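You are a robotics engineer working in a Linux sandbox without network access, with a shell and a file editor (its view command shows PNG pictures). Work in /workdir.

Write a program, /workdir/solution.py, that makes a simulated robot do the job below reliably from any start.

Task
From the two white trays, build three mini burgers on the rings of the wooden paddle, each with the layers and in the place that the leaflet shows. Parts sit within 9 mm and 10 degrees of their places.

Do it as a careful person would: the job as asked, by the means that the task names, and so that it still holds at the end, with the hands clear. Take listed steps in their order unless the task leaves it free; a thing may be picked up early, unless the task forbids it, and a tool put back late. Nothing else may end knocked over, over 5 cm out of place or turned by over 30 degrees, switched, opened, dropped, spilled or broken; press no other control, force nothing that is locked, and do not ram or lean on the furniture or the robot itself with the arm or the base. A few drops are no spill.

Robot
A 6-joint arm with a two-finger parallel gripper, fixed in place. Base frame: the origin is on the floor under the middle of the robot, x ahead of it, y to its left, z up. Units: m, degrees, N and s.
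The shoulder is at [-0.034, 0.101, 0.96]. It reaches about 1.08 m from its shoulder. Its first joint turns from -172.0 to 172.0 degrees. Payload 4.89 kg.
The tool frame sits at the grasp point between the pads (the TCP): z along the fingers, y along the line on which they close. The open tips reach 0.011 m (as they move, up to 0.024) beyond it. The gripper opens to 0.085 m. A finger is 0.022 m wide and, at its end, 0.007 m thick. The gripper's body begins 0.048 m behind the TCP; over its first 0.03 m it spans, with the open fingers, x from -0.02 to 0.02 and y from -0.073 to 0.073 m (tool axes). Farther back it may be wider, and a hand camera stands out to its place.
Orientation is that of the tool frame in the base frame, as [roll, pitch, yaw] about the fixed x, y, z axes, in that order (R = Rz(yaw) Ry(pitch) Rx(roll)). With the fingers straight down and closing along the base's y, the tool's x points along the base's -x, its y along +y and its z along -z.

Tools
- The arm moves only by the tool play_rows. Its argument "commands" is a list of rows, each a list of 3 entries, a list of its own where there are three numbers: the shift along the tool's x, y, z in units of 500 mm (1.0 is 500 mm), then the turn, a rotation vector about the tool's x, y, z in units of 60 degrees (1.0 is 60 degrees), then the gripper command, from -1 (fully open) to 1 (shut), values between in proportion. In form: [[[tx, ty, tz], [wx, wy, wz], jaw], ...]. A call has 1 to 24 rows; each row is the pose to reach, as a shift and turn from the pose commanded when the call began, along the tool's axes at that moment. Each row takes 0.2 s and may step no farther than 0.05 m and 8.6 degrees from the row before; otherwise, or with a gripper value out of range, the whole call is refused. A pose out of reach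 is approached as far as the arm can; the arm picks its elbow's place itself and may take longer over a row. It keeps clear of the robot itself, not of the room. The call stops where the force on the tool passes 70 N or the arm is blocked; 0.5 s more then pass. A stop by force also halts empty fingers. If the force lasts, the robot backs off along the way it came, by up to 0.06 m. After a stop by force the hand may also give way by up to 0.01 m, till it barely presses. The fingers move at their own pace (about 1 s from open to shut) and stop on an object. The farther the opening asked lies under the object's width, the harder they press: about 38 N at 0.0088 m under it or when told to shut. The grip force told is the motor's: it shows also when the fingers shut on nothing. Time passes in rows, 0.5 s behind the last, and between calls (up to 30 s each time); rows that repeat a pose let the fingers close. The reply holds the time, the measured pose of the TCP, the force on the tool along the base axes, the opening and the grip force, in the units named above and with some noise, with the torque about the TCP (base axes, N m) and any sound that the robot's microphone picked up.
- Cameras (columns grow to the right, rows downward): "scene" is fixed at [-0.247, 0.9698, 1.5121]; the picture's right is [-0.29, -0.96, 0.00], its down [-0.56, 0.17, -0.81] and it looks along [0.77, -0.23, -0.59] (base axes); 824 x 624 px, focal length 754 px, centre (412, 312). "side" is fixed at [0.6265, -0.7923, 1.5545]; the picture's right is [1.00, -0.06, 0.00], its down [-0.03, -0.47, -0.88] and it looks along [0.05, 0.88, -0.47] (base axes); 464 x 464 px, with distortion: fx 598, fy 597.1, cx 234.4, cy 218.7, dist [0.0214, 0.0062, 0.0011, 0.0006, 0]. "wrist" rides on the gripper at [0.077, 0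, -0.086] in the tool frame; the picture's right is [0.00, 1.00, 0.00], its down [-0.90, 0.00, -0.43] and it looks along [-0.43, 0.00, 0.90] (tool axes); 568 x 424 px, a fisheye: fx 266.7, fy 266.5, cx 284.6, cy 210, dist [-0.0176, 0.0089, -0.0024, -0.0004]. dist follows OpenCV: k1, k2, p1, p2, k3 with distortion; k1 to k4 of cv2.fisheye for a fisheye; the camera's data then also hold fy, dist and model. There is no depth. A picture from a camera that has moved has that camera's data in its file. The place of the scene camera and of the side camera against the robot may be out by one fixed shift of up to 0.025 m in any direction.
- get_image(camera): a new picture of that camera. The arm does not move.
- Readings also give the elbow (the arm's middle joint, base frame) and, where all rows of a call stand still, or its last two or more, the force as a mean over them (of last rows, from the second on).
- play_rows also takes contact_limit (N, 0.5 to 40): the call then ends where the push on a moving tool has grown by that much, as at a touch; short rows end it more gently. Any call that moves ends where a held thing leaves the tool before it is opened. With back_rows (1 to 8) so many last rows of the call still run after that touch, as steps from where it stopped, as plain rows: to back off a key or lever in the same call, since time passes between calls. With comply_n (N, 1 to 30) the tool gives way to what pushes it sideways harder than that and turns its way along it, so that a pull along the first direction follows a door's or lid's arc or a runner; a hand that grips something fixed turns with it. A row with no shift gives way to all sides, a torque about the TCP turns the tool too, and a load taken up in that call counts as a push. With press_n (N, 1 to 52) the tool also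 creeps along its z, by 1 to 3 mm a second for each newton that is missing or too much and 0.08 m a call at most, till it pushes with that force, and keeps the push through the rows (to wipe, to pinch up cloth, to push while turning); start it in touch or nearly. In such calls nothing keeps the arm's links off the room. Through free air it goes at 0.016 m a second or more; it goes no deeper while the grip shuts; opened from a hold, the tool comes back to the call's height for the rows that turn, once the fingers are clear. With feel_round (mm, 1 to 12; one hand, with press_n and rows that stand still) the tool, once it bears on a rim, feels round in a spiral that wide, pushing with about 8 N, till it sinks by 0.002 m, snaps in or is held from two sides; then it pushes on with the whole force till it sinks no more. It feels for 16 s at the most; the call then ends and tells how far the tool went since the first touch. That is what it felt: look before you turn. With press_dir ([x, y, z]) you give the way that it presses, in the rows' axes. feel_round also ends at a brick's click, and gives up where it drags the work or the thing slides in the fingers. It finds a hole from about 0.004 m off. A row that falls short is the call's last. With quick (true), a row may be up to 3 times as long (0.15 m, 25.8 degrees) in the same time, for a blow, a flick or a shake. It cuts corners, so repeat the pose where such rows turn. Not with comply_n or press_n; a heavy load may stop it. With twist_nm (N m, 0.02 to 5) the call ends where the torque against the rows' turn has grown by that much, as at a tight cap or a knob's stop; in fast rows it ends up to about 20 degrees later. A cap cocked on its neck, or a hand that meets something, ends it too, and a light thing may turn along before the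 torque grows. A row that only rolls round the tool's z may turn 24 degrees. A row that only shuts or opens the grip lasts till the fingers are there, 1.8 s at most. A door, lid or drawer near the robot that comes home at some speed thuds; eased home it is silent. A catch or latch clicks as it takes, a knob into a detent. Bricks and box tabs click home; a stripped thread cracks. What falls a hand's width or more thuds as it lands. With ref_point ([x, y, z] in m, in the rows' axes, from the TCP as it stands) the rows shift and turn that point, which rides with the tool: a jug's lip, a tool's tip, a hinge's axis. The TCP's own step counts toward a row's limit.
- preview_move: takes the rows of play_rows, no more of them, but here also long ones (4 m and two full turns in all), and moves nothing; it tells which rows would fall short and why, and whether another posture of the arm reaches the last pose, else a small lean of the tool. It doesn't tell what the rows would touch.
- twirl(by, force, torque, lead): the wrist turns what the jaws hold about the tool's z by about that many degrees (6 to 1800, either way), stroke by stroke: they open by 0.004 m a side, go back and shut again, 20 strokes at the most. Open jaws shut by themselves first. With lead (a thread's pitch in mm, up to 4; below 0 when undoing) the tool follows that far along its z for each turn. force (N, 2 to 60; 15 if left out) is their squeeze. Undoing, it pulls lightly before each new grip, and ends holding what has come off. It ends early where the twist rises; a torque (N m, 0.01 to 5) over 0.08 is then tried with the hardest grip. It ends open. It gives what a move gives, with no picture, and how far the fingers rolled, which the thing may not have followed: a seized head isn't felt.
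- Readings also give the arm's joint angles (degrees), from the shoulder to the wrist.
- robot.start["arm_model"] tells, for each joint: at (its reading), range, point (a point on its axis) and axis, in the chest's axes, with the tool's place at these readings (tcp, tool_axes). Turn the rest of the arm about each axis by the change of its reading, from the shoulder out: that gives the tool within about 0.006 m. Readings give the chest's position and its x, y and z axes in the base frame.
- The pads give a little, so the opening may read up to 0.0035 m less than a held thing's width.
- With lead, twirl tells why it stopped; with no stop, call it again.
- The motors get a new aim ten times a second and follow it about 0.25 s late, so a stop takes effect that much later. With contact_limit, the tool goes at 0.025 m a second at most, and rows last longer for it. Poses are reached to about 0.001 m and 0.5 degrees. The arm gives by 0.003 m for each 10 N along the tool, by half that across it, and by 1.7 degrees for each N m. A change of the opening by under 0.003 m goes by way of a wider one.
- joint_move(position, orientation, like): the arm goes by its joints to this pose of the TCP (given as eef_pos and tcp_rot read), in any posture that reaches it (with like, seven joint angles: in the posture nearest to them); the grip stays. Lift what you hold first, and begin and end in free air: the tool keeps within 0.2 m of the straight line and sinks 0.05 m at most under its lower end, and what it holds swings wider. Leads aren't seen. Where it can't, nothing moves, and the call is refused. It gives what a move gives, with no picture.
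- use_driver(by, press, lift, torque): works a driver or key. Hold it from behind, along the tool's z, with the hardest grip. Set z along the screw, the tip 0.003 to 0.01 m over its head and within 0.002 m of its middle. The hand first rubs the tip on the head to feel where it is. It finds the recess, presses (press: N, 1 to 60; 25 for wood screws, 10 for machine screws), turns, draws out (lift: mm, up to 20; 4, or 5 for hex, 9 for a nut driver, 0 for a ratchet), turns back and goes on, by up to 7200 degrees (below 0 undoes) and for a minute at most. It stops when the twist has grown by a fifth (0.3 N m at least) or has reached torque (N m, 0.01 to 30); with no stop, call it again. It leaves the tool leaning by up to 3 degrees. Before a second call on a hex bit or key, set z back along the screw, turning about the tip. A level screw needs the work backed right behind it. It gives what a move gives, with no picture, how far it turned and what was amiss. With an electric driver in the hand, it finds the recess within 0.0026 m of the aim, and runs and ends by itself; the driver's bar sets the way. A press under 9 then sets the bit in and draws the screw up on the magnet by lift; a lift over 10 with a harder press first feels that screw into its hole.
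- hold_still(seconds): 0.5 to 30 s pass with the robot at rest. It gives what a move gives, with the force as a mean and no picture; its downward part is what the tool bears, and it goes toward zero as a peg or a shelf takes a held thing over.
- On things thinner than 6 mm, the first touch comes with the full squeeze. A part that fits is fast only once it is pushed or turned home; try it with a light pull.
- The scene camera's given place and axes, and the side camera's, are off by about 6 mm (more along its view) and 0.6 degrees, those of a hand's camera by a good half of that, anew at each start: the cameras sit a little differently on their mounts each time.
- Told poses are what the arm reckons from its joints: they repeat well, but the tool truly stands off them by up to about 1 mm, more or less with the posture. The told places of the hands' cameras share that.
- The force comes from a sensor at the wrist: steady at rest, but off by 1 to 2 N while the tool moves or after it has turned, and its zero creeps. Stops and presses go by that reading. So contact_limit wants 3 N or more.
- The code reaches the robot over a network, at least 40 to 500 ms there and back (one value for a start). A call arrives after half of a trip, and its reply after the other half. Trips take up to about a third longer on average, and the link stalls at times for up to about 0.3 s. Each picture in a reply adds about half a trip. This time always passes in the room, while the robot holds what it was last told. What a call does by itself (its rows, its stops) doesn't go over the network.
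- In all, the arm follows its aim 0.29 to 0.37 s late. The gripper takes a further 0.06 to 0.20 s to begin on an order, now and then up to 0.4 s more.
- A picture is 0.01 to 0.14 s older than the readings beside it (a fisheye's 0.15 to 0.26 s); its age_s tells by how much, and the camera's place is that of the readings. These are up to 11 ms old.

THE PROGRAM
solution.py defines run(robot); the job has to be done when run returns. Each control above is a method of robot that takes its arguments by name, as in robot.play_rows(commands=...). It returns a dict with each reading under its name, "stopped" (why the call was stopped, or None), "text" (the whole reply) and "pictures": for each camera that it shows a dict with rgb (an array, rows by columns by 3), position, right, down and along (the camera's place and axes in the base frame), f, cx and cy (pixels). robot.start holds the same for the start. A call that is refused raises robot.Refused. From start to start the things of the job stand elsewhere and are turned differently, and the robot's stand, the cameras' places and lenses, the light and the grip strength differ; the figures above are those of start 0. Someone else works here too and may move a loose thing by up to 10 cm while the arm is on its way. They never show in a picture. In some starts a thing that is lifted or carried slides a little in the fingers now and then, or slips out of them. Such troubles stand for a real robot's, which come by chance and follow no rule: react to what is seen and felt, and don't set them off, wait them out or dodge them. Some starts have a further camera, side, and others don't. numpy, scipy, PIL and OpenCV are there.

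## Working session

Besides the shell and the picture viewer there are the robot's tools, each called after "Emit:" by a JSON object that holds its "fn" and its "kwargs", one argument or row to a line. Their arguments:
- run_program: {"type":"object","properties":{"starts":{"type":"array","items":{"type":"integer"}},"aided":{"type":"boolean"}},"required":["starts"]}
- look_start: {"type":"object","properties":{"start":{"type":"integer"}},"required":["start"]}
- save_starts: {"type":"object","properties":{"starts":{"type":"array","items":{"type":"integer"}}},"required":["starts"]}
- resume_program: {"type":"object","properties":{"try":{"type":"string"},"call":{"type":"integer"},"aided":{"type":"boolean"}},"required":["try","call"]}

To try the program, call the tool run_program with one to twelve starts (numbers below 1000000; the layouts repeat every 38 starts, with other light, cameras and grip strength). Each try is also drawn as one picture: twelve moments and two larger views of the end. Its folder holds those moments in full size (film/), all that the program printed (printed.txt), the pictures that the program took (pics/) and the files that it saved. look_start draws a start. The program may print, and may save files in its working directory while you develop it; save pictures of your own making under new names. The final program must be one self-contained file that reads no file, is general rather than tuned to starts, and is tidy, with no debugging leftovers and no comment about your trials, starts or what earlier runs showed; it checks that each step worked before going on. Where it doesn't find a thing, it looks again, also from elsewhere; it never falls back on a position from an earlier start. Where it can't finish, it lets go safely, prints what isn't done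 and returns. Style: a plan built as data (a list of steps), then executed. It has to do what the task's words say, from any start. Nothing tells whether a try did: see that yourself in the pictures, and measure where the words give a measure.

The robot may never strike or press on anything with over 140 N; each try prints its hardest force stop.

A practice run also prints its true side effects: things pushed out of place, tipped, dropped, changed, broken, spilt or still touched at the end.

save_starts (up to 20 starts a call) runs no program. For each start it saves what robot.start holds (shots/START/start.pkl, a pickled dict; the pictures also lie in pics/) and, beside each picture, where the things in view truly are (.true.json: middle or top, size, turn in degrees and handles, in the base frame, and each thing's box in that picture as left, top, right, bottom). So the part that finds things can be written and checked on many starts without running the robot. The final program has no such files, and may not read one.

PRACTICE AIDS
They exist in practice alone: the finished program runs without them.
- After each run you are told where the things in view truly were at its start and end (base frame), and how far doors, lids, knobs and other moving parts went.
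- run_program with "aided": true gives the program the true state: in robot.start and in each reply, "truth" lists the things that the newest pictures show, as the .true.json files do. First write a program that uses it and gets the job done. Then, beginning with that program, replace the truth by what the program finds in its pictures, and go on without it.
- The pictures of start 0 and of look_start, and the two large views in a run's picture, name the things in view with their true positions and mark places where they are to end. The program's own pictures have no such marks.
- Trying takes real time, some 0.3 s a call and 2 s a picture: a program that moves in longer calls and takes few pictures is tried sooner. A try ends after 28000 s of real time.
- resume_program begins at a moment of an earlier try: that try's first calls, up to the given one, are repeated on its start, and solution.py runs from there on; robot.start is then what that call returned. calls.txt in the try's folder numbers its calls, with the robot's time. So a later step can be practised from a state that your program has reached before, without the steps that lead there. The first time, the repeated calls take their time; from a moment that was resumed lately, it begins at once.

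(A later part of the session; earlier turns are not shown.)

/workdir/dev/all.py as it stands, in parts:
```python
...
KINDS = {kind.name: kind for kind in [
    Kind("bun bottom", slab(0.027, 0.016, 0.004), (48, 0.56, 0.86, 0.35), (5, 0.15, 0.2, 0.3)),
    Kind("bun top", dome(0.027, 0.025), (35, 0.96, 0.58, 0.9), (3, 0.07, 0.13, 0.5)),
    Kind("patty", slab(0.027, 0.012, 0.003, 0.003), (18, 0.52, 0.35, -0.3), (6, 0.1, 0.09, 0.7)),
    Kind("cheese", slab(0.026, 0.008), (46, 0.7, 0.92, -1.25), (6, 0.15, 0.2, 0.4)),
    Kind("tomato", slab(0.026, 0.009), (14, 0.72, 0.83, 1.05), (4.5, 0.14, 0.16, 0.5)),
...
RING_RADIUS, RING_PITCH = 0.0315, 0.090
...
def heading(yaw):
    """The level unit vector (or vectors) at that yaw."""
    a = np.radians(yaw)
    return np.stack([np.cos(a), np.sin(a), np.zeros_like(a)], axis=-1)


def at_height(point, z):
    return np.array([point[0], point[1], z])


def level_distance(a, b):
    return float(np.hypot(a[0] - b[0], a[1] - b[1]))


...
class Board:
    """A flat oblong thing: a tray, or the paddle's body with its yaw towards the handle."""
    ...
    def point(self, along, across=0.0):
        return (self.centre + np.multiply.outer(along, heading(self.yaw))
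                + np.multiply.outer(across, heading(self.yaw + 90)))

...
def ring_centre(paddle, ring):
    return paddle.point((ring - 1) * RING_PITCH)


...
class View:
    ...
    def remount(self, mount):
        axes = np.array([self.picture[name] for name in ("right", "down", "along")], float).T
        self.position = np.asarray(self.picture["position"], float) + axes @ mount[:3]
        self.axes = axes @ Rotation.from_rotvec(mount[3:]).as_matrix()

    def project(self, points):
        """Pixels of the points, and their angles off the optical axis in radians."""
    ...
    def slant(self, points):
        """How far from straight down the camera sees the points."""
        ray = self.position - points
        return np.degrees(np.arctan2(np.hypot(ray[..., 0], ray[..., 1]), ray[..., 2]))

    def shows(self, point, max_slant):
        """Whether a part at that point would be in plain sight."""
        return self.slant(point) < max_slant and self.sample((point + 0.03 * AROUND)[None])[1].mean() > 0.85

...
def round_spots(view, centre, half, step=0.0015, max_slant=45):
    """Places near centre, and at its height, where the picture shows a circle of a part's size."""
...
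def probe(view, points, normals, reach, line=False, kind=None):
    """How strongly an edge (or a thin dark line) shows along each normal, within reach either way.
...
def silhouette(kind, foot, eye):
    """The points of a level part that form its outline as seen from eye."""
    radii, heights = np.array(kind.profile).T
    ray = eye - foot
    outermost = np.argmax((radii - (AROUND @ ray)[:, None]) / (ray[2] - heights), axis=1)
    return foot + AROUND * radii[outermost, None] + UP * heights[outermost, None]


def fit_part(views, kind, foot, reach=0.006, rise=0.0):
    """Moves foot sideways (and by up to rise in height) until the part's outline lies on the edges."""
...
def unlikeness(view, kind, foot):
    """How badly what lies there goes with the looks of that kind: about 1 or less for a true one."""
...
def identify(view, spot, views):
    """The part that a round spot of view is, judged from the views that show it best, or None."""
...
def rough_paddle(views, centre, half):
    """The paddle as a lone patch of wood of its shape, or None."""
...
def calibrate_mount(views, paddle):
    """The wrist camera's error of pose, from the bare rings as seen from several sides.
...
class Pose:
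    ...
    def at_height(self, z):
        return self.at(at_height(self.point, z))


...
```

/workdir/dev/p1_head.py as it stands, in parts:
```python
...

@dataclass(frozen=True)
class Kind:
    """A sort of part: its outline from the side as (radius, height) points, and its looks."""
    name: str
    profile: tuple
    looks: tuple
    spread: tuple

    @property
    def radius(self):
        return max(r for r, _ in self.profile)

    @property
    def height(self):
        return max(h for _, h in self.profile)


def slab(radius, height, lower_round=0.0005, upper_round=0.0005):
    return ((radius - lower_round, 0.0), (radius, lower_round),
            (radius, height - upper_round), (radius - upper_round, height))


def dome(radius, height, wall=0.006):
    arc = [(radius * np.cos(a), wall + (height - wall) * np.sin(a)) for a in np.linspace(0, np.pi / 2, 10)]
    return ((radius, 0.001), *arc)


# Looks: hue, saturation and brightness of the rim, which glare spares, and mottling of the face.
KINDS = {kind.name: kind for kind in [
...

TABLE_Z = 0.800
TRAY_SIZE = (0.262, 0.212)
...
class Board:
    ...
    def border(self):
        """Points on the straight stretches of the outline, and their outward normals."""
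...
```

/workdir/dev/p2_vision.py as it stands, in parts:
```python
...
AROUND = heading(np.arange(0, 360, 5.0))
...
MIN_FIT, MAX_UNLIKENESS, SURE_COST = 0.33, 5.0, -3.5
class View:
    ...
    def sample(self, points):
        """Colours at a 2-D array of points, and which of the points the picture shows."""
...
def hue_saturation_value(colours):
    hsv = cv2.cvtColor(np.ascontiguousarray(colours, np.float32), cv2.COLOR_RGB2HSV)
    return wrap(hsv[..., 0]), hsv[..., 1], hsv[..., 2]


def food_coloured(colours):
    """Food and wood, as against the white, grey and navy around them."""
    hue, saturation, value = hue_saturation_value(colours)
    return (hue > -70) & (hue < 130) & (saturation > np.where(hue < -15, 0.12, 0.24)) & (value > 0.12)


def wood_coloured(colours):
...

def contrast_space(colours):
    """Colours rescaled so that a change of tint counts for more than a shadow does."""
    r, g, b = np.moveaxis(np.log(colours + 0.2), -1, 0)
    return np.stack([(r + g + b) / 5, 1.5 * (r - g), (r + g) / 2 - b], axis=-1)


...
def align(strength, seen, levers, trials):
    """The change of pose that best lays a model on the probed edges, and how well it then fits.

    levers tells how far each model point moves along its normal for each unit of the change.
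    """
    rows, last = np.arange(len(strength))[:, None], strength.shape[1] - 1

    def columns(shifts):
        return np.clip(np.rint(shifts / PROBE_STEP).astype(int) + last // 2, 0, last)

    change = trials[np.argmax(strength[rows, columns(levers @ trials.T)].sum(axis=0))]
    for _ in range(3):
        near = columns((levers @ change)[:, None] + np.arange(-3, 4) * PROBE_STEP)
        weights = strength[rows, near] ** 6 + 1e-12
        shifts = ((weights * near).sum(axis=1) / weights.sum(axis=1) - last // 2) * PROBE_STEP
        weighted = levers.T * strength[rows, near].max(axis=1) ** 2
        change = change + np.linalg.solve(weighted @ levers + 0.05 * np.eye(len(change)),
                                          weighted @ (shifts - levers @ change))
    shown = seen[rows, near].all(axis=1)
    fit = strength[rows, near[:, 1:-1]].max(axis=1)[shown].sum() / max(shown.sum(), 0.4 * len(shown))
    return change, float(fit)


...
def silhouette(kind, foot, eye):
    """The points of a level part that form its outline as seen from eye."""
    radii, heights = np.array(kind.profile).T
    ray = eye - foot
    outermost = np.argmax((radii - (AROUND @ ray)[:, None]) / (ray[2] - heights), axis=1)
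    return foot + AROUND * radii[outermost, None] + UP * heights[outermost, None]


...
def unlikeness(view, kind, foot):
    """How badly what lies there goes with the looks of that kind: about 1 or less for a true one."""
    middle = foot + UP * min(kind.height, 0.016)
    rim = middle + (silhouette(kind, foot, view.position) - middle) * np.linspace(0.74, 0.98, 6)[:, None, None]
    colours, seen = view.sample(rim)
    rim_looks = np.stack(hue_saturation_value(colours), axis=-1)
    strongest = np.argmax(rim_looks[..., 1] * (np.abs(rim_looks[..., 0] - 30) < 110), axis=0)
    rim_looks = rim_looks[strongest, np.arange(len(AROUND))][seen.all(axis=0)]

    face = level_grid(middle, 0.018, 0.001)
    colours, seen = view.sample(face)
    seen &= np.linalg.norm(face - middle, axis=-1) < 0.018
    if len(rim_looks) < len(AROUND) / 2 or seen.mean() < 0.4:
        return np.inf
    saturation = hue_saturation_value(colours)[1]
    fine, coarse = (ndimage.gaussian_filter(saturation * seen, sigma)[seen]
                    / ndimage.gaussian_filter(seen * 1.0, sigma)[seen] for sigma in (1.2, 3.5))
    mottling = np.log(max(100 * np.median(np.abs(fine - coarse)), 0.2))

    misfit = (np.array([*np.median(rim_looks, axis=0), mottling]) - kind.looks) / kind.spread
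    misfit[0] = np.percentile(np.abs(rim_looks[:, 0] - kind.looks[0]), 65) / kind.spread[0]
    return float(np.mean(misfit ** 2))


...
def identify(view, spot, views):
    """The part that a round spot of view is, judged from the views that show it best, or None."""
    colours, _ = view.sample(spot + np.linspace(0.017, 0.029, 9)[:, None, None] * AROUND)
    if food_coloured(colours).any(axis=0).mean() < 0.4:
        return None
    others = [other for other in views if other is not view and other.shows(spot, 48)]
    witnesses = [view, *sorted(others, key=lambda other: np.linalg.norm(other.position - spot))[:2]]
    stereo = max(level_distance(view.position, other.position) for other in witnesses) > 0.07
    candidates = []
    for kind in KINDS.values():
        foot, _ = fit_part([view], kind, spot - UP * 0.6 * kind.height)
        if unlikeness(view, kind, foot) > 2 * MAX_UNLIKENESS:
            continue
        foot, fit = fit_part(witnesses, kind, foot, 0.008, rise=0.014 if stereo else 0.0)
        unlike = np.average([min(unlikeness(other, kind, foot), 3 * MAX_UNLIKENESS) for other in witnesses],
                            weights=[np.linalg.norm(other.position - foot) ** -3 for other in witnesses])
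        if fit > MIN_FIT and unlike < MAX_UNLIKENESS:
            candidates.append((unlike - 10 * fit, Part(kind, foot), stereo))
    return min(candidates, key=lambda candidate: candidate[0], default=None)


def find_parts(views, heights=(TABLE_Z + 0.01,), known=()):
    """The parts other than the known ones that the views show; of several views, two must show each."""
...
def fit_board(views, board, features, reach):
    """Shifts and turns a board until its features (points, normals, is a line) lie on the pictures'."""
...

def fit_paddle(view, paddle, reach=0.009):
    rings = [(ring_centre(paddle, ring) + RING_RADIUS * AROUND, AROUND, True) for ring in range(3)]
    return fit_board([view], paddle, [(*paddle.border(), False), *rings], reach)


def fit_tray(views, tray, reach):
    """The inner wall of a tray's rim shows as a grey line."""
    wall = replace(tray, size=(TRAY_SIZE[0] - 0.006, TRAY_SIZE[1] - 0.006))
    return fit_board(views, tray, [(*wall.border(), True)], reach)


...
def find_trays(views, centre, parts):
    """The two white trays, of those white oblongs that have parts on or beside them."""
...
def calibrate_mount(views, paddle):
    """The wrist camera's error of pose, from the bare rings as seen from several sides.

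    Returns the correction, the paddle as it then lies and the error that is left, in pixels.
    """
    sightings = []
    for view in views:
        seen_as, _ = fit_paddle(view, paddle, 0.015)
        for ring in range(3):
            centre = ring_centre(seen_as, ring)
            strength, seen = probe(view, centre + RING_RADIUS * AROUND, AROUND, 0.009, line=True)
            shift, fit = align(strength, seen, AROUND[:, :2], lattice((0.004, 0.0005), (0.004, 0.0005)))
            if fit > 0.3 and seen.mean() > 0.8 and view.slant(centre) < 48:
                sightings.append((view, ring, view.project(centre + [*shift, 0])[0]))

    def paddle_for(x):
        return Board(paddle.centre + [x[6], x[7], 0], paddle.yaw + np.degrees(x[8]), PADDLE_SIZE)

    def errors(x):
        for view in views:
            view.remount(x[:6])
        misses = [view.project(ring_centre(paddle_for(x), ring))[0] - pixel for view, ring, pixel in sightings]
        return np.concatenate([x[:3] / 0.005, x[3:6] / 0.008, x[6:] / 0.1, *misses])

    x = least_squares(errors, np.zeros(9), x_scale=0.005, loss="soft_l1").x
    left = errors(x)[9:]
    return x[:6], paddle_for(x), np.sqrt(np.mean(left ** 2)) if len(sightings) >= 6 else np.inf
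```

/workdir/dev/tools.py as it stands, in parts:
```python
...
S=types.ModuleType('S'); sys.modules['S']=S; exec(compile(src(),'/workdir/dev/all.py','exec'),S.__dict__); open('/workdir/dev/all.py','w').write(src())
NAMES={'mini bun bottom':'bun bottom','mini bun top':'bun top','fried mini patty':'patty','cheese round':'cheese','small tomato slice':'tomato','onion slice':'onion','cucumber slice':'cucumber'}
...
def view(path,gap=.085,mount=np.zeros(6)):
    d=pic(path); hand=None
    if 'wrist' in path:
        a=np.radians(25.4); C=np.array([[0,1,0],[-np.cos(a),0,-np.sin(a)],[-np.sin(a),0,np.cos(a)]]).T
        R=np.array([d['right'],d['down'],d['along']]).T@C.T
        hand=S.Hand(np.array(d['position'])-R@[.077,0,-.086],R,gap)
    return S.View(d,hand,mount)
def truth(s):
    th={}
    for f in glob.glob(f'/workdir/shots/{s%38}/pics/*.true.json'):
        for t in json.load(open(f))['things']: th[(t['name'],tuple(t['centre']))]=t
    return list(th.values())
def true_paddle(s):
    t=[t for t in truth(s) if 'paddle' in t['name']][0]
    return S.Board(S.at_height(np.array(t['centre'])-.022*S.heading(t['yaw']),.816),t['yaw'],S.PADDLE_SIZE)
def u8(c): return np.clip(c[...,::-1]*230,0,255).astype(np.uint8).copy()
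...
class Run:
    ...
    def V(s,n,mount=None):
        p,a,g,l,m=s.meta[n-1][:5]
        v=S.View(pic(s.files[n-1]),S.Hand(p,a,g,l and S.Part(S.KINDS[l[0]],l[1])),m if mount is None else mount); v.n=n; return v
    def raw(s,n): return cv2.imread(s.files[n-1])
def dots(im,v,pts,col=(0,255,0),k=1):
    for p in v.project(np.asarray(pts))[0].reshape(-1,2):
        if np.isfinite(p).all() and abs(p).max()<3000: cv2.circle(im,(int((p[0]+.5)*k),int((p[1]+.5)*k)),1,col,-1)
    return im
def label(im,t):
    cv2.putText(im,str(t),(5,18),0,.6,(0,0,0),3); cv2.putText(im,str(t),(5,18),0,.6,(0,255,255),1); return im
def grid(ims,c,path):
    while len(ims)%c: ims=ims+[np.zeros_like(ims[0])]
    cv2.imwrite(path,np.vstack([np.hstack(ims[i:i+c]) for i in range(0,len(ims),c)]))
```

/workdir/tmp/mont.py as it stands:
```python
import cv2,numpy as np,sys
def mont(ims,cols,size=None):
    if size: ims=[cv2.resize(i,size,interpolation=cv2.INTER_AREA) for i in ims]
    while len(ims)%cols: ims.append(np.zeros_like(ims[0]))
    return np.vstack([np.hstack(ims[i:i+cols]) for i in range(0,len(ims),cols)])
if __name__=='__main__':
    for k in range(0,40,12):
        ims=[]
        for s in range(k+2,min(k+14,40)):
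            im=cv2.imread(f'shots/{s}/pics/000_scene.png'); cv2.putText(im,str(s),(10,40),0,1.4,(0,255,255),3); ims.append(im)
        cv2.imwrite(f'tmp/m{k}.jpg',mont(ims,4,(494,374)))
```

View /workdir/tmp/m1.png

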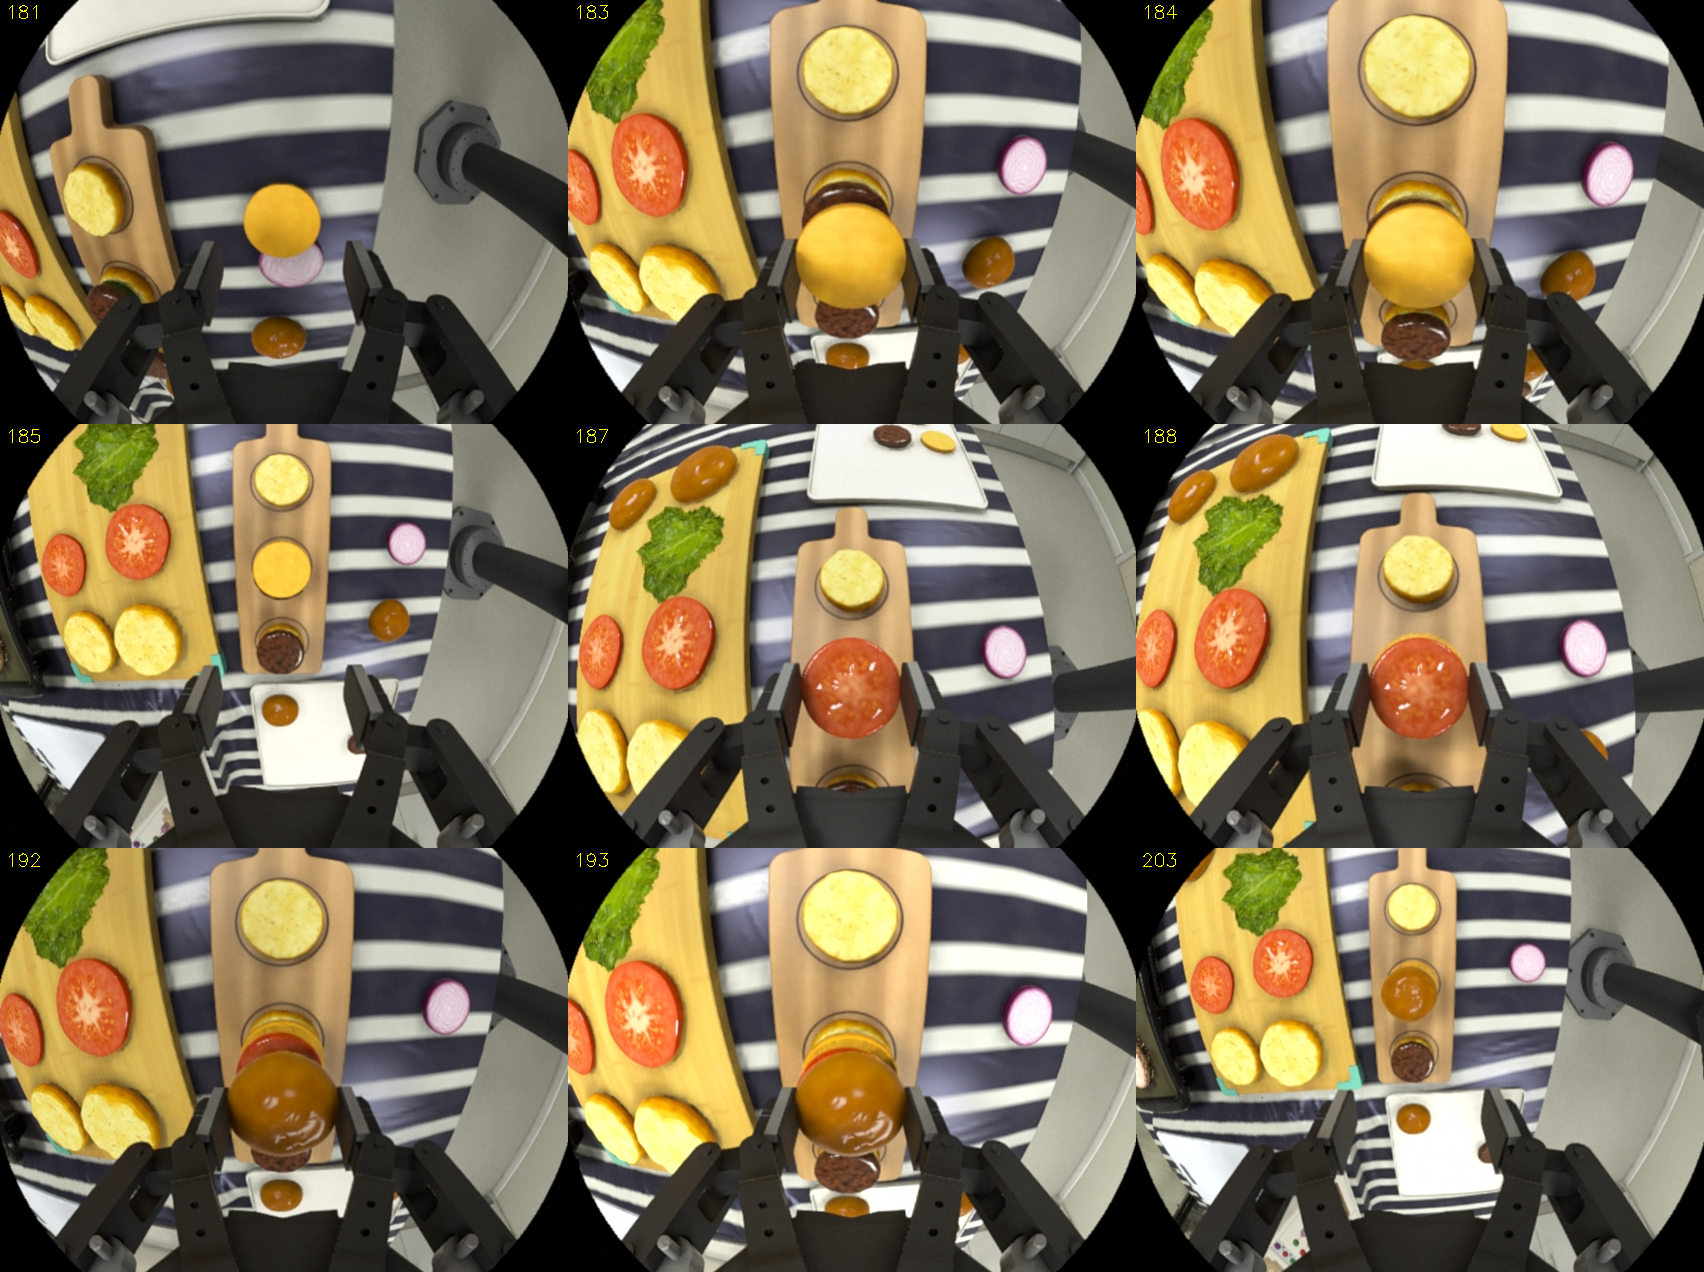

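```bash
cd /workdir; cat dev/t4.py; cat > tmp/a.py <<'EOF'
import sys; sys.path.insert(0,'/workdir/dev')
from tools import *
r=Run('006_start0'); m=r.meta[10][4]
parts=[(S.KINDS[NAMES[t['name']]],np.array(t['centre'])) for t in truth(0) if t['name'] in NAMES]
ims=[]
for name in ('patty','bun top','bun bottom'):
    c=[]
    for n in range(2,31):
        v=r.V(n,m)
        for k,p in parts:
            if k.name!=name: continue
            f=S.at_height(p,.804 if p[2]-k.height/2>.802 else .8)
            if v.shows(f,60): c.append((np.linalg.norm(v.position-f),v.slant(f),n,v,k,f))
    c.sort(key=lambda e:e[0]); c=sorted(c[:10],key=lambda e:e[1])[::2]
    for d,sl,n,v,k,f in c:
        K=6; im=cv2.resize(r.raw(n),None,fx=K,fy=K,interpolation=cv2.INTER_CUBIC)
        dots(im,v,S.silhouette(k,f,v.position),k=K)
        u=(v.project(f+[0,0,k.height/2])[0]*K).astype(int); h=int(K*266*.04/d)
        ims.append(label(cv2.resize(cv2.getRectSubPix(im,(2*h,2*h),tuple(map(float,u))),(320,320)),f'{n} {sl:.0f} {d:.2f}'))
grid(ims,5,'/workdir/tmp/m1.png')
EOF
python3 tmp/a.py
```

```text
from tools import *
import time
for s in (20,23,24,29,38,13,27,35):
    f=sorted(glob.glob(f'/workdir/runs/005_start{s}/pics/*wrist.png'))[1:]
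    V=[view(x) for x in f]; T=true_paddle(s)
    m,b,e=S.calibrate_mount(V[:4],S.rough_paddle(V[1:2],T.centre,.3))
    for v in V: v.remount(m)
    t=time.time(); P=S.find_parts(V); t=time.time()-t; err=[]
    for th in truth(s):
        if th['name'] in NAMES:
            p=min(P,key=lambda p:S.level_distance(p.foot,th['centre'])); d=S.level_distance(p.foot,th['centre'])
            if d<.02:
                err.append((d,abs(p.foot[2]-th['foot_top_z'][0])))
                if p.kind.name!=NAMES[th['name']]: print('  wrong',p.kind.name,th['name'])
    print(s,len(P),dict(S.Counter(p.kind.name for p in P)),np.max(err,0),round(t,1),[(np.round(x.centre[:2],3).tolist(),round(x.yaw)) for x in S.find_trays(V,b.centre,P)])
```

View /workdir/tmp/m1.png

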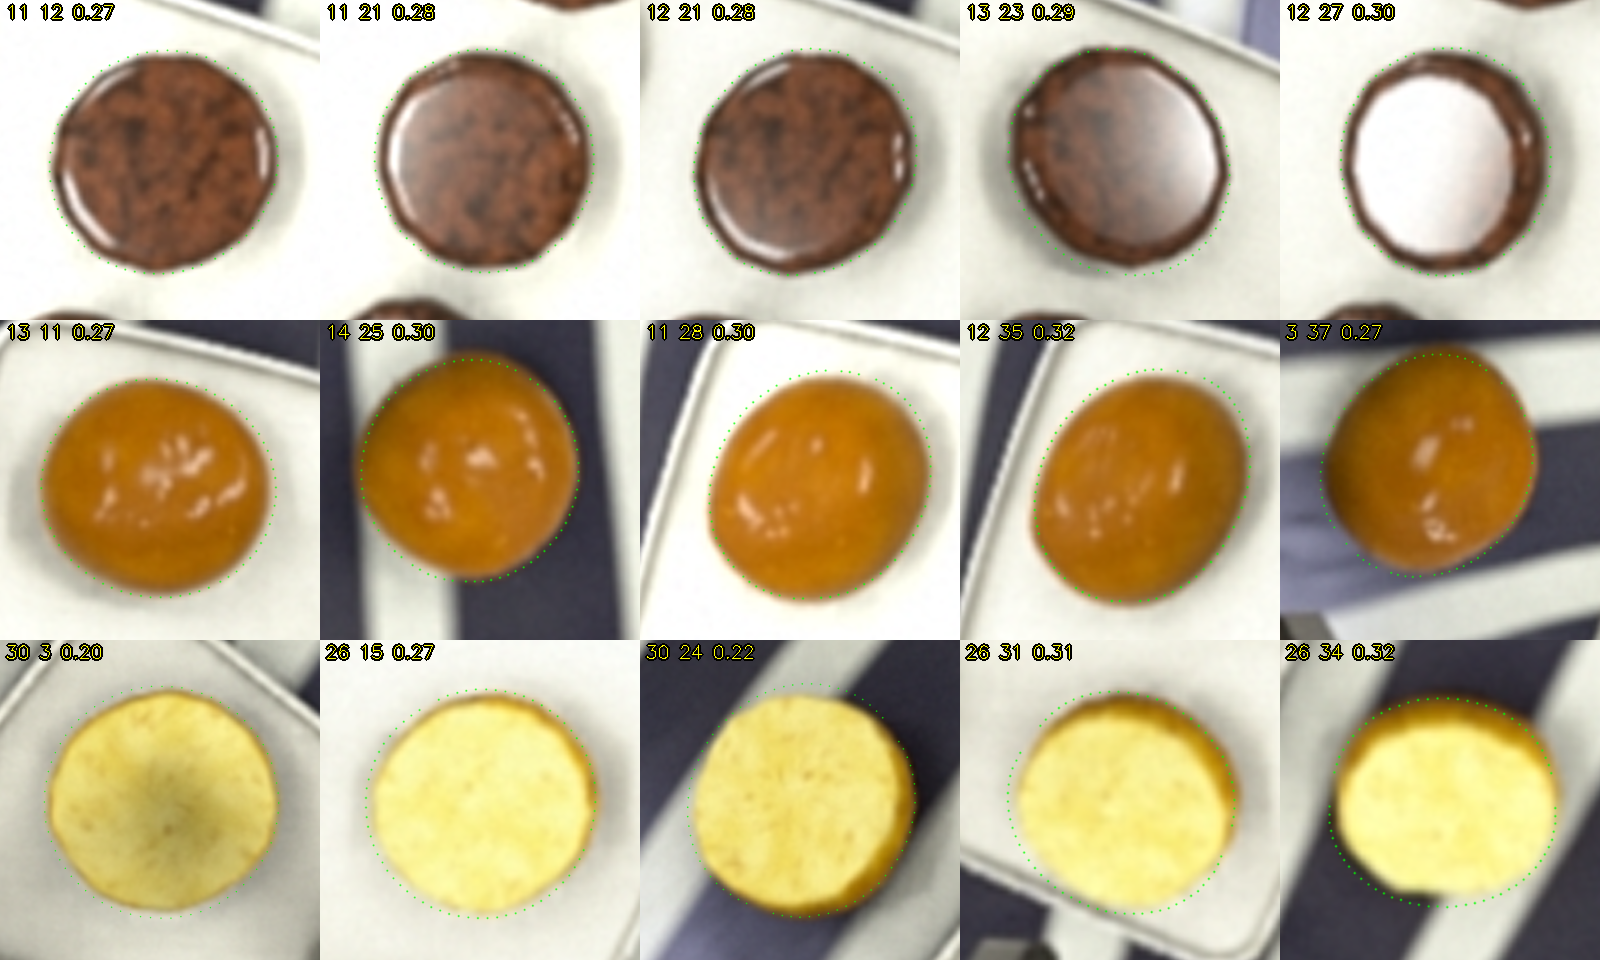

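```bash
cd /workdir; cat > tmp/a.py <<'EOF'
import sys; sys.path.insert(0,'/workdir/dev')
from tools import *
data={k:[] for k in S.KINDS}
sets=[]
for s in (20,23,24,29,38,13,27,35):
    f=sorted(glob.glob(f'/workdir/runs/005_start{s}/pics/*wrist.png'))[1:]
    V=[view(x) for x in f]; T=true_paddle(s)
    m,b,e=S.calibrate_mount(V[:4],S.rough_paddle(V[1:2],T.centre,.3))
    for v in V: v.remount(m)
    sets.append((s,V))
r=Run('006_start0'); m=r.meta[10][4]; sets.append((0,[r.V(n,m) for n in range(2,31)]))
for s,V in sets:
    for t in truth(s):
        if t['name'] in NAMES:
            k=S.KINDS[NAMES[t['name']]]; z=t['foot_top_z']
            if abs(z[1]-z[0]-k.height)>.0015: continue
            f=S.at_height(t['centre'],.804 if z[0]>.802 else .8)
            for v in V:
                if v.shows(f,45) and np.linalg.norm(v.position-f)<.42: data[k.name].append((v,f))
for name,D in data.items():
    k=S.KINDS[name]; rows=[]
    for v,f in D:
        pts=S.silhouette(k,f,v.position); st,seen=S.probe(v,pts,S.AROUND,.009,kind=k); st=st[:,10:-10]
        w=st**8+1e-12; off=((w*np.arange(-8,9)).sum(1)/w.sum(1))*.5
        ray=pts-v.position; par=(S.AROUND*ray).sum(1)/-ray[:,2]
        ok=(st.max(1)>.4)&seen.all(1); rows+=list(zip(par[ok],off[ok]))
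    rows=np.array(rows); e=[-1,-.7,-.45,-.25,-.08,.08,.25,.45,.7,1]
    print(name,len(D),np.round([np.median(rows[(rows[:,0]>a)&(rows[:,0]<b),1]) for a,b in zip(e,e[1:])],1))
EOF
python3 tmp/a.py
```

```text
bun bottom 53 [ 0.8  0.3  0.3 -0.2 -0.1 -1.1 -1.8 -2.5 -3. ]
bun top 84 [-0.8 -1.3 -1.3 -1.4 -1.3 -1.3 -0.9 -0.8 -0.9]
patty 103 [-1.3 -1.6 -1.6 -1.7 -1.3 -1.6 -1.6 -1.5 -1.4]
cheese 46 [-0.9 -0.6 -0.7 -0.2 -0.  -0.3 -0.5 -0.5 -0.7]
tomato 31 [-1.9 -1.4 -1.4 -0.9 -0.7 -0.5 -0.5 -0.1 -0. ]
onion 12 [ nan -1.2 -1.2 -0.7  0.5 -0.6 -0.  -0.7  0.1]
cucumber 37 [-2.3 -2.3 -1.3 -1.3 -0.7 -0.7 -0.6 -1.  -0.3]
numpy/_core/fromnumeric.py:3860: RuntimeWarning: Mean of empty slice.
  return _methods._mean(a, axis=axis, dtype=dtype,
numpy/_core/_methods.py:144: RuntimeWarning: invalid value encountered in scalar divide
  ret = ret.dtype.type(ret / rcount)
```

```bash
cd /workdir; python3 - <<'EOF'
import re
p='dev/p1_head.py'; s=open(p).read()
a=s.index('@dataclass(frozen=True)\nclass Kind'); b=s.index('TABLE_Z = ')
s=s[:a]+'''@dataclass(frozen=True)
class Kind:
    """A sort of part. profile is its visible outline from the side, as (radius, height) points in mm.

    looks are the hue, saturation and brightness of its rim, which glare spares, and the mottling of
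    its face; spread is how much each of them varies with the light.
    """
    name: str
    radius: float
    height: float
    profile: tuple
    looks: tuple
    spread: tuple


DOME = ((25.8, 1), *((25.8 * np.cos(a), 6 + 19 * np.sin(a)) for a in np.linspace(0, np.pi / 2, 10)))
KINDS = {kind.name: kind for kind in [
    Kind("bun bottom", 0.027, 0.016, ((26.9, 3), (26.3, 13), (22, 16)), (48, 0.56, 0.86, 0.35), (5, 0.15, 0.2, 0.3)),
    Kind("bun top", 0.027, 0.025, DOME, (35, 0.96, 0.58, 0.9), (3, 0.07, 0.13, 0.5)),
    Kind("patty", 0.027, 0.012, ((25.5, 3), (25.5, 9), (22.5, 12)), (18, 0.52, 0.35, -0.3), (6, 0.1, 0.09, 0.7)),
    Kind("cheese", 0.026, 0.008, ((25.7, 1), (25.7, 7.3)), (46, 0.7, 0.92, -1.25), (6, 0.15, 0.2, 0.4)),
    Kind("tomato", 0.026, 0.009, ((25.3, 1.8), (25.3, 9)), (14, 0.72, 0.83, 1.05), (4.5, 0.14, 0.16, 0.5)),
    Kind("onion", 0.025, 0.009, ((24.6, 1.8), (24.6, 8.7)), (-48, 0.3, 0.6, -1.0), (12, 0.12, 0.22, 1.0)),
    Kind("cucumber", 0.023, 0.009, ((22.2, 2.3), (22.2, 8.7)), (92, 0.43, 0.68, -0.3), (10, 0.14, 0.2, 0.8)),
]}
WOOD_LOOKS, WOOD_SPREAD = (29, 0.48, 0.8), (4, 0.08, 0.2)

'''+s[b:]
open(p,'w').write(s)
p='dev/p2_vision.py'; s=open(p).read()
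s=s.replace("radii, heights = np.array(kind.profile).T","radii, heights = np.array(kind.profile).T / 1000")
s=s.replace("np.linspace(0.74, 0.98, 6)","np.linspace(0.76, 1.0, 6)")
open(p,'w').write(s)
EOF
cd dev; python3 t4.py; cat > ../tmp/a.py <<'EOF'
import sys; sys.path.insert(0,'/workdir/dev')
from tools import *
r=Run('006_start0'); V=[r.V(n) for n in range(6,17)]
print([(t['name'],t['centre'],t['yaw']) for t in truth(0) if 'tray' in t['name']])
for W in (V[:5],V):
    P=S.find_parts(W); print(len(P),[(p.kind.name,np.round(p.foot,3).tolist()) for p in P])
T=S.find_trays(V,true_paddle(0).centre,P)
ims=[]
for n in (6,7,8,14,15,16):
    im=r.raw(n); v=r.V(n)
    for t in T: dots(im,v,t.border()[0][::2])
    for p in P: dots(im,v,[p.top],(255,0,0))
    ims.append(label(im,n))
grid(ims,3,'/workdir/tmp/m1.png')
EOF
python3 ../tmp/a.py
```

```text
20 12 {'tomato': 1, 'bun top': 3, 'patty': 4, 'cheese': 1, 'cucumber': 1, 'onion': 1, 'bun bottom': 1} [0.0029 0.0034] 1.7 [([0.284, 0.693], -45), ([0.719, 0.257], -45)]
23 13 {'tomato': 1, 'bun top': 3, 'cheese': 1, 'cucumber': 2, 'patty': 4, 'bun bottom': 1, 'onion': 1} [0.0015 0.0017] 1.6 [([0.395, 0.653], -45), ([0.824, 0.224], -45)]
24 13 {'tomato': 1, 'bun top': 3, 'cucumber': 2, 'patty': 4, 'onion': 2, 'bun bottom': 1} [0.0019 0.0013] 1.5 [([0.716, 0.33], -45), ([0.281, 0.763], -45)]
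29 12 {'bun top': 3, 'tomato': 2, 'patty': 4, 'bun bottom': 1, 'onion': 1, 'cucumber': 1} [0.0023 0.0056] 1.7 [([0.788, 0.329], -45), ([0.354, 0.763], -45)]
38 15 {'bun top': 3, 'cheese': 2, 'cucumber': 2, 'patty': 4, 'bun bottom': 3, 'onion': 1} [0.0029 0.0033] 1.8 [([0.859, 0.327], -45), ([0.42, 0.758], -44)]
13 14 {'tomato': 1, 'bun top': 3, 'cheese': 2, 'cucumber': 1, 'patty': 3, 'bun bottom': 2, 'onion': 2} [0.0013 0.0029] 1.5 [([0.356, 0.762], -45), ([0.794, 0.324], -45)]
27 13 {'cheese': 2, 'bun top': 3, 'patty': 3, 'cucumber': 2, 'bun bottom': 2, 'onion': 1} [0.0019 0.0009] 1.7 [([0.752, 0.293], -45), ([0.32, 0.722], -45)]
35 13 {'cheese': 1, 'bun top': 2, 'tomato': 1, 'patty': 4, 'cucumber': 2, 'bun bottom': 2, 'onion': 1} [0.0021 0.0015] 2.0 [([0.751, 0.224], -45), ([0.317, 0.657], -45)]
[]
16 [('bun top', [0.529, 0.552, 0.799]), ('tomato', [0.959, 0.099, 0.8]), ('bun top', [0.438, 0.649, 0.804]), ('bun top', [0.531, 0.747, 0.802]), ('patty', [0.469, 0.805, 0.803]), ('cheese', [0.681, 0.42, 0.802]), ('patty', [0.423, 0.756, 0.803]), ('onion', [0.593, 0.474, 0.798]), ('cheese', [0.815, 0.276, 0.801]), ('cucumber', [0.771, 0.375, 0.803]), ('patty', [0.377, 0.708, 0.801]), ('cucumber', [0.969, 0.311, 0.804]), ('patty', [0.863, 0.324, 0.803]), ('bun bottom', [0.344, 0.935, 0.799]), ('bun bottom', [0.351, 0.8, 0.802]), ('bun bottom', [0.407, 0.865, 0.802])]
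17 [('bun top', [0.531, 0.748, 0.803]), ('bun top', [0.529, 0.553, 0.801]), ('bun top', [0.438, 0.649, 0.803]), ('patty', [0.469, 0.806, 0.804]), ('patty', [0.377, 0.709, 0.804]), ('tomato', [0.958, 0.099, 0.8]), ('patty', [0.423, 0.758, 0.804]), ('cheese', [0.68, 0.42, 0.801]), ('cheese', [0.815, 0.277, 0.802]), ('onion', [0.591, 0.475, 0.8]), ('bun bottom', [0.351, 0.801, 0.803]), ('patty', [0.863, 0.324, 0.803]), ('bun bottom', [0.407, 0.866, 0.803]), ('bun bottom', [0.343, 0.935, 0.802]), ('cucumber', [0.969, 0.311, 0.802]), ('cucumber', [0.772, 0.377, 0.804]), ('onion', [0.886, 0.242, 0.804])]
```

View /workdir/tmp/m1.png

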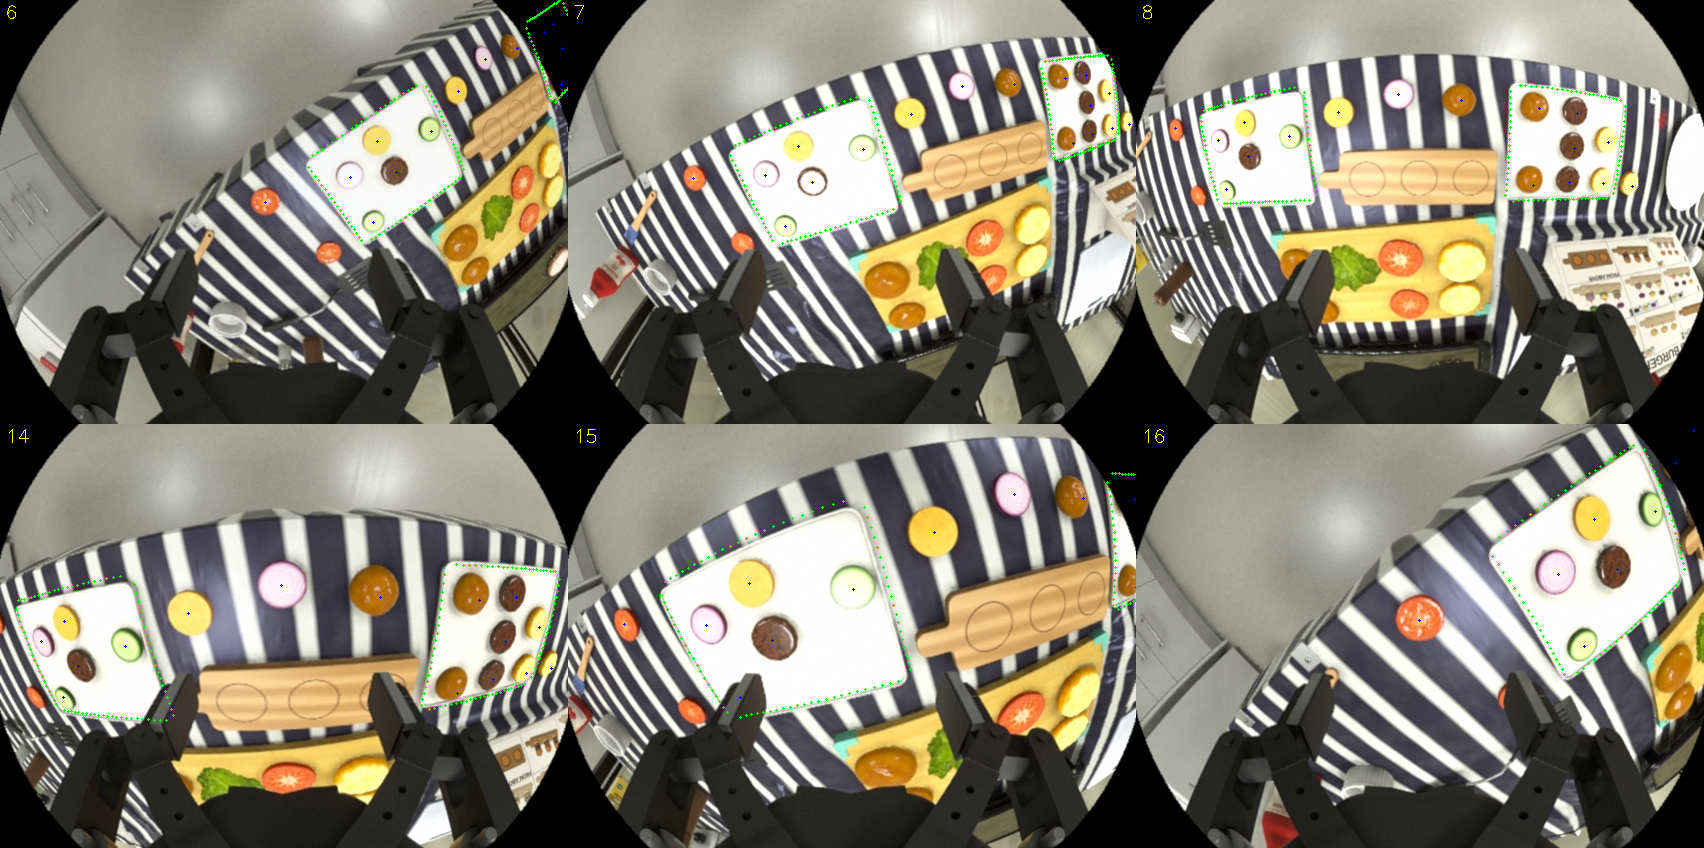

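```bash
cd /workdir; cat > tmp/a.py <<'EOF'
import sys; sys.path.insert(0,'/workdir/dev')
from tools import *
r=Run('006_start0'); V=[r.V(n) for n in range(6,17)]
for name,f in (('tomato',np.array([1.054,.24,.8])),('onion',np.array([.886,.243,.804]))):
  k=S.KINDS[name]
  for v in V:
    if v.slant(f)>55: continue
    sp=[s for s in S.round_spots(v,S.at_height(v.position,.81),v.position[2]-.81) if S.level_distance(s,f)<.02]
    ft,fit=S.fit_part([v],k,f)
    print(name,v.n,round(v.slant(f)),v.shows(f,48),sp,ft,round(fit,2),round(S.unlikeness(v,k,ft),1),sp and S.identify(v,sp[0],V[:5]))
EOF
python3 tmp/a.py
```

```text
tomato 6 36 True [array([1.051 , 0.2378, 0.81  ])] [1.0527 0.2394 0.8   ] 0.58 0.4 (np.float64(-5.406585897039217), Part(kind=Kind(name='tomato', radius=0.026, height=0.009, profile=((25.3, 1.8), (25.3, 9)), looks=(14, 0.72, 0.83, 1.05), spread=(4.5, 0.14, 0.16, 0.5)), foot=array([1.0498, 0.2381, 0.8046]), perched=False), False)
tomato 7 39 False [] [1.0534 0.2398 0.8   ] 0.61 inf []
tomato 8 51 False [] [1.0548 0.2426 0.8   ] 0.47 1.8 []
tomato 15 53 False [] [1.048 0.234 0.8  ] 0.0 inf []
tomato 16 43 False [] [1.0531 0.2394 0.8   ] 0.32 inf []
onion 6 23 True [array([0.883 , 0.2393, 0.81  ])] [0.8843 0.24   0.804 ] 0.14 2.3 None
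onion 7 25 True [array([0.8863, 0.2407, 0.81  ])] [0.8867 0.2412 0.804 ] 0.31 1.4 None
onion 8 43 True [array([0.8849, 0.2443, 0.81  ])] [0.8884 0.242  0.804 ] 0.31 2.8 None
onion 9 55 False [] [0.88  0.237 0.804] 0.0 inf []
onion 15 38 True [array([0.8871, 0.2427, 0.81  ])] [0.8869 0.2424 0.804 ] 0.55 0.8 None
onion 16 31 True [array([0.8852, 0.2409, 0.81  ])] [0.8849 0.2405 0.804 ] 0.57 0.6 (np.float64(-2.333473104037453), Part(kind=Kind(name='onion', radius=0.025, height=0.009, profile=((24.6, 1.8), (24.6, 8.7)), looks=(-48, 0.3, 0.6, -1.0), spread=(12, 0.12, 0.22, 1.0)), foot=array([0.8854, 0.2406, 0.8037]), perched=False), True)
```

```bash
cd /workdir; cp -r dev dev_v1; python3 - <<'EOF'
p='dev/p2_vision.py'; s=open(p).read()
def rep(a,b):
    global s
    assert s.count(a)==1,(s.count(a),a); s=s.replace(a,b)
rep('''def contrast_space(colours):''','''def kind_coloured(colours, kind):
    """Colours that such a part may have, and that go better with it than with the paddle."""
    hue, saturation, value = looks = hue_saturation_value(colours)
    from_kind, from_wood = (sum(((x - usual) / spread) ** 2 for x, usual, spread in zip(looks, *model))
                            for model in ((kind.looks, kind.spread), (WOOD_LOOKS, WOOD_SPREAD)))
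    return ((np.abs(hue - kind.looks[0]) < 3 * kind.spread[0]) & (saturation > 0.4 * kind.looks[1])
            & (value < kind.looks[2] + 3 * kind.spread[2]) & (from_kind < from_wood))


def contrast_space(colours):''')
rep('''        hue, saturation, value = hue_saturation_value(colours)
        own = ((np.abs(hue - kind.looks[0]) < 3 * kind.spread[0]) & (saturation > 0.4 * kind.looks[1])
               & (value < kind.looks[2] + 3 * kind.spread[2])).astype(float)
''','''        own = kind_coloured(colours, kind).astype(float)
''')
rep("max(shown.sum(), 0.4 * len(shown))","max(shown.sum(), 0.4 * len(AROUND))")
rep('''        foot, fit = fit_part(witnesses, kind, foot, 0.008, rise=0.014 if stereo else 0.0)
        unlike = np.average([min(unlikeness(other, kind, foot), 3 * MAX_UNLIKENESS) for other in witnesses],
                            weights=[np.linalg.norm(other.position - foot) ** -3 for other in witnesses])
''','''        foot, _ = fit_part(witnesses, kind, foot, 0.008, rise=0.014 if stereo else 0.0)
        fit, unlike = np.average(
            [(fit_part([other], kind, foot, 0.0)[1], min(unlikeness(other, kind, foot), 3 * MAX_UNLIKENESS))
             for other in witnesses],
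            axis=0, weights=[np.linalg.norm(other.position - foot) ** -3 for other in witnesses])
''')
rep('''def fit_paddle(view, paddle, reach=0.009):
    rings = [(ring_centre(paddle, ring) + RING_RADIUS * AROUND, AROUND, True) for ring in range(3)]
    return fit_board([view], paddle, [(*paddle.border(), False), *rings], reach)
''','''def fit_paddle(view, paddle, bare_rings, reach=0.009):
    rings = [(ring_centre(paddle, ring) + RING_RADIUS * AROUND, AROUND, True) for ring in bare_rings]
    return fit_board([view], paddle, [(*paddle.border(), False), *rings], reach)


def confirm_paddle(view, paddle, bare_rings):
    """The paddle as the picture shows it near the given place, or None if it is not there."""
    paddle, fit = fit_paddle(view, paddle, bare_rings)
    points, normals = paddle.border()
    colours, seen = view.sample(points - normals * np.array([0.004, 0.008, 0.012])[:, None, None])
    return paddle if fit > MIN_FIT and food_coloured(colours)[seen].mean() > 0.8 else None
''')
rep("fit_paddle(view, paddle, 0.015)","fit_paddle(view, paddle, range(3), 0.015)")
rep('''    """The inner wall of a tray's rim shows as a grey line."""''','''    """Goes by a tray's outer edge and by the inner wall of its rim, which shows as a grey line."""''')
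rep("[(*wall.border(), True)], reach)","[(*tray.border(), False), (*wall.border(), True)], reach)")
open(p,'w').write(s)
EOF
cd dev; python3 t4.py; cat > ../tmp/a.py <<'EOF'
import sys; sys.path.insert(0,'/workdir/dev')
from tools import *
r=Run('006_start0'); V=[r.V(n) for n in range(6,17)]
P=S.find_parts(V); T=true_paddle(0); print(len(P),S.find_trays(V,T.centre,P))
rng=np.random.default_rng(0); fp=0;N=0
for n,m in enumerate(r.meta,1):
    if m[3] and m[0][2]<.93:
        v=r.V(n); b,fit=S.fit_paddle(v,T,[]); d=b.centre-T.centre
        print(n,round(np.degrees(np.arcsin(m[1][2,0]))),round(fit,2),np.round([1000*d@S.heading(T.yaw),1000*d@S.heading(T.yaw+90),b.yaw-T.yaw],1),S.confirm_paddle(v,T,[]) is not None,end=' | ')
        for _ in range(12):
            H=S.Board(T.centre+rng.uniform(.02,.1)*S.heading(rng.uniform(0,360)),T.yaw,T.size); c=S.confirm_paddle(v,H,[]); N+=1
            fp+= c is not None and S.level_distance(c.centre,H.centre)<.005
print(fp,N)
for n in (180,185,190,203):
    b,fit=S.fit_paddle(r.V(n),T,[]); print(n,fit,b.centre-T.centre,b.yaw-T.yaw)
EOF
python3 ../tmp/a.py
```

```text
20 12 {'tomato': 1, 'bun top': 3, 'patty': 4, 'cheese': 1, 'onion': 1, 'cucumber': 1, 'bun bottom': 1} [0.0029 0.0034] 1.8 [([0.285, 0.693], -45), ([0.719, 0.258], -45)]
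23 13 {'tomato': 1, 'bun top': 3, 'cheese': 1, 'cucumber': 2, 'patty': 4, 'bun bottom': 1, 'onion': 1} [0.002  0.0018] 1.8 [([0.39, 0.658], -45), ([0.824, 0.224], -45)]
24 13 {'tomato': 1, 'bun top': 3, 'cucumber': 2, 'patty': 4, 'onion': 2, 'bun bottom': 1} [0.0042 0.0025] 1.5 [([0.72, 0.325], -45), ([0.281, 0.763], -45)]
29 12 {'tomato': 2, 'bun top': 3, 'patty': 4, 'onion': 1, 'bun bottom': 1, 'cucumber': 1} [0.0039 0.0056] 2.0 [([0.792, 0.325], -45), ([0.354, 0.763], -45)]
38 15 {'bun top': 3, 'cheese': 2, 'cucumber': 2, 'patty': 4, 'bun bottom': 3, 'onion': 1} [0.0024 0.0018] 1.8 [([0.859, 0.327], -45), ([0.423, 0.756], -44)]
13 14 {'tomato': 1, 'cheese': 2, 'cucumber': 1, 'bun top': 3, 'patty': 3, 'bun bottom': 2, 'onion': 2} [0.0015 0.0046] 1.6 [([0.354, 0.764], -45), ([0.793, 0.326], -45)]
27 13 {'cheese': 2, 'bun top': 3, 'patty': 3, 'cucumber': 2, 'bun bottom': 2, 'onion': 1} [0.0015 0.0021] 1.8 [([0.757, 0.289], -45), ([0.32, 0.722], -45)]
35 13 {'tomato': 1, 'cheese': 1, 'patty': 4, 'bun top': 2, 'cucumber': 2, 'bun bottom': 2, 'onion': 1} [0.0034 0.0028] 2.2 [([0.756, 0.219], -45), ([0.317, 0.657], -45)]
17 [Board(centre=array([0.858 , 0.3275, 0.809 ]), yaw=np.float64(-44.91093698175707), size=(0.262, 0.212)), Board(centre=array([0.4225, 0.7569, 0.809 ]), yaw=np.float64(-43.25687884551195), size=(0.262, 0.212))]
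31 32 0.5 [-0.   2.1  0.6] True | 42 0 0.75 [11.7 -0.8 -0.2] True | 47 0 0.59 [-7.4 -1.4  0. ] True | 51 24 0.43 [ 3.5 -4.4  0.9] True | 61 24 0.43 [ 3.4 -4.   0.7] True | 70 24 0.71 [ 3.5 -0.8 -0. ] True | 74 24 0.7 [ 1.2 -0.9  0.1] True | 79 0 0.73 [ 0.8 -1.4 -0.1] True | 84 40 0.24 [ 3.5 -4.4  0.9] False | 93 32 0.63 [ 0.2 -1.  -0.1] True | 102 32 0.5 [0.2 1.7 0.6] True | 109 32 0.5 [0.4 1.9 0.6] True | 116 32 0.5 [-0.1  1.9  0.6] True | 123 32 0.5 [0.1 2.1 0.7] True | 130 32 0.47 [0.2 1.9 0.6] True | 137 0 0.73 [11.7 -0.6 -0.1] True | 146 0 0.61 [ 4.  -2.8  0.3] True | 151 0 0.62 [ 5.1 -3.2  0.5] True | 156 0 0.62 [ 4.4 -2.6  0.3] True | 161 0 0.62 [ 5.  -2.7  0.3] True | 172 0 0.59 [-9.7 -1.4 -0.1] True | 177 0 0.63 [-14.8  -1.4  -0.1] True | 183 0 0.72 [ 2.5 -1.4 -0. ] True | 187 40 0.59 [ 4.  -1.9  0.2] True | 192 0 0.65 [ 2.5 -1.  -0.3] True | 200 0 0.65 [ 2.5 -1.  -0.3] True | 3 312
180 0.6063891649246216 [ 0.0017 -0.0027  0.    ] -0.17826811925675656
185 0.6035094261169434 [ 0.0017 -0.0022  0.    ] -0.19770090594460754
190 0.5990033149719238 [ 0.0023 -0.0025  0.    ] -0.15918980937166793
203 0.5805609822273254 [ 0.0022 -0.0028  0.    ] -0.19263583014478058
```

```bash
cd /workdir; cat > tmp/a.py <<'EOF'
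import sys; sys.path.insert(0,'/workdir/dev')
from tools import *
r=Run('006_start0'); m=r.meta[10][4]; T=true_paddle(0)
def rect(v,b,hx,hy,st=.0004):
    x,y=np.meshgrid(np.arange(-hx,hx,st),np.arange(hy,-hy,-st)); im=u8(v.sample(b.point(x,y))[0])
    for sx in (-1,1):
        X=int((hx+sx*b.size[0]/2)/st); im[::4,X]=(0,0,255); Y=int((hy+sx*b.size[1]/2)/st); im[Y,::4]=(0,0,255)
    return im
R=S.Board(np.array([.858,.3275,.809]),-45,S.TRAY_SIZE); L=S.Board(np.array([.4225,.7569,.809]),-43.3,S.TRAY_SIZE)
a=np.hstack([rect(r.V(15),R,.16,.13),rect(r.V(11),L,.16,.13)])
b=np.hstack([rect(r.V(4,m),T,.16,.07),rect(r.V(185),T,.16,.07)])
cv2.imwrite('/workdir/tmp/m1.png',np.vstack([a,b]))
EOF
python3 tmp/a.py
```

```text
(no output)
```

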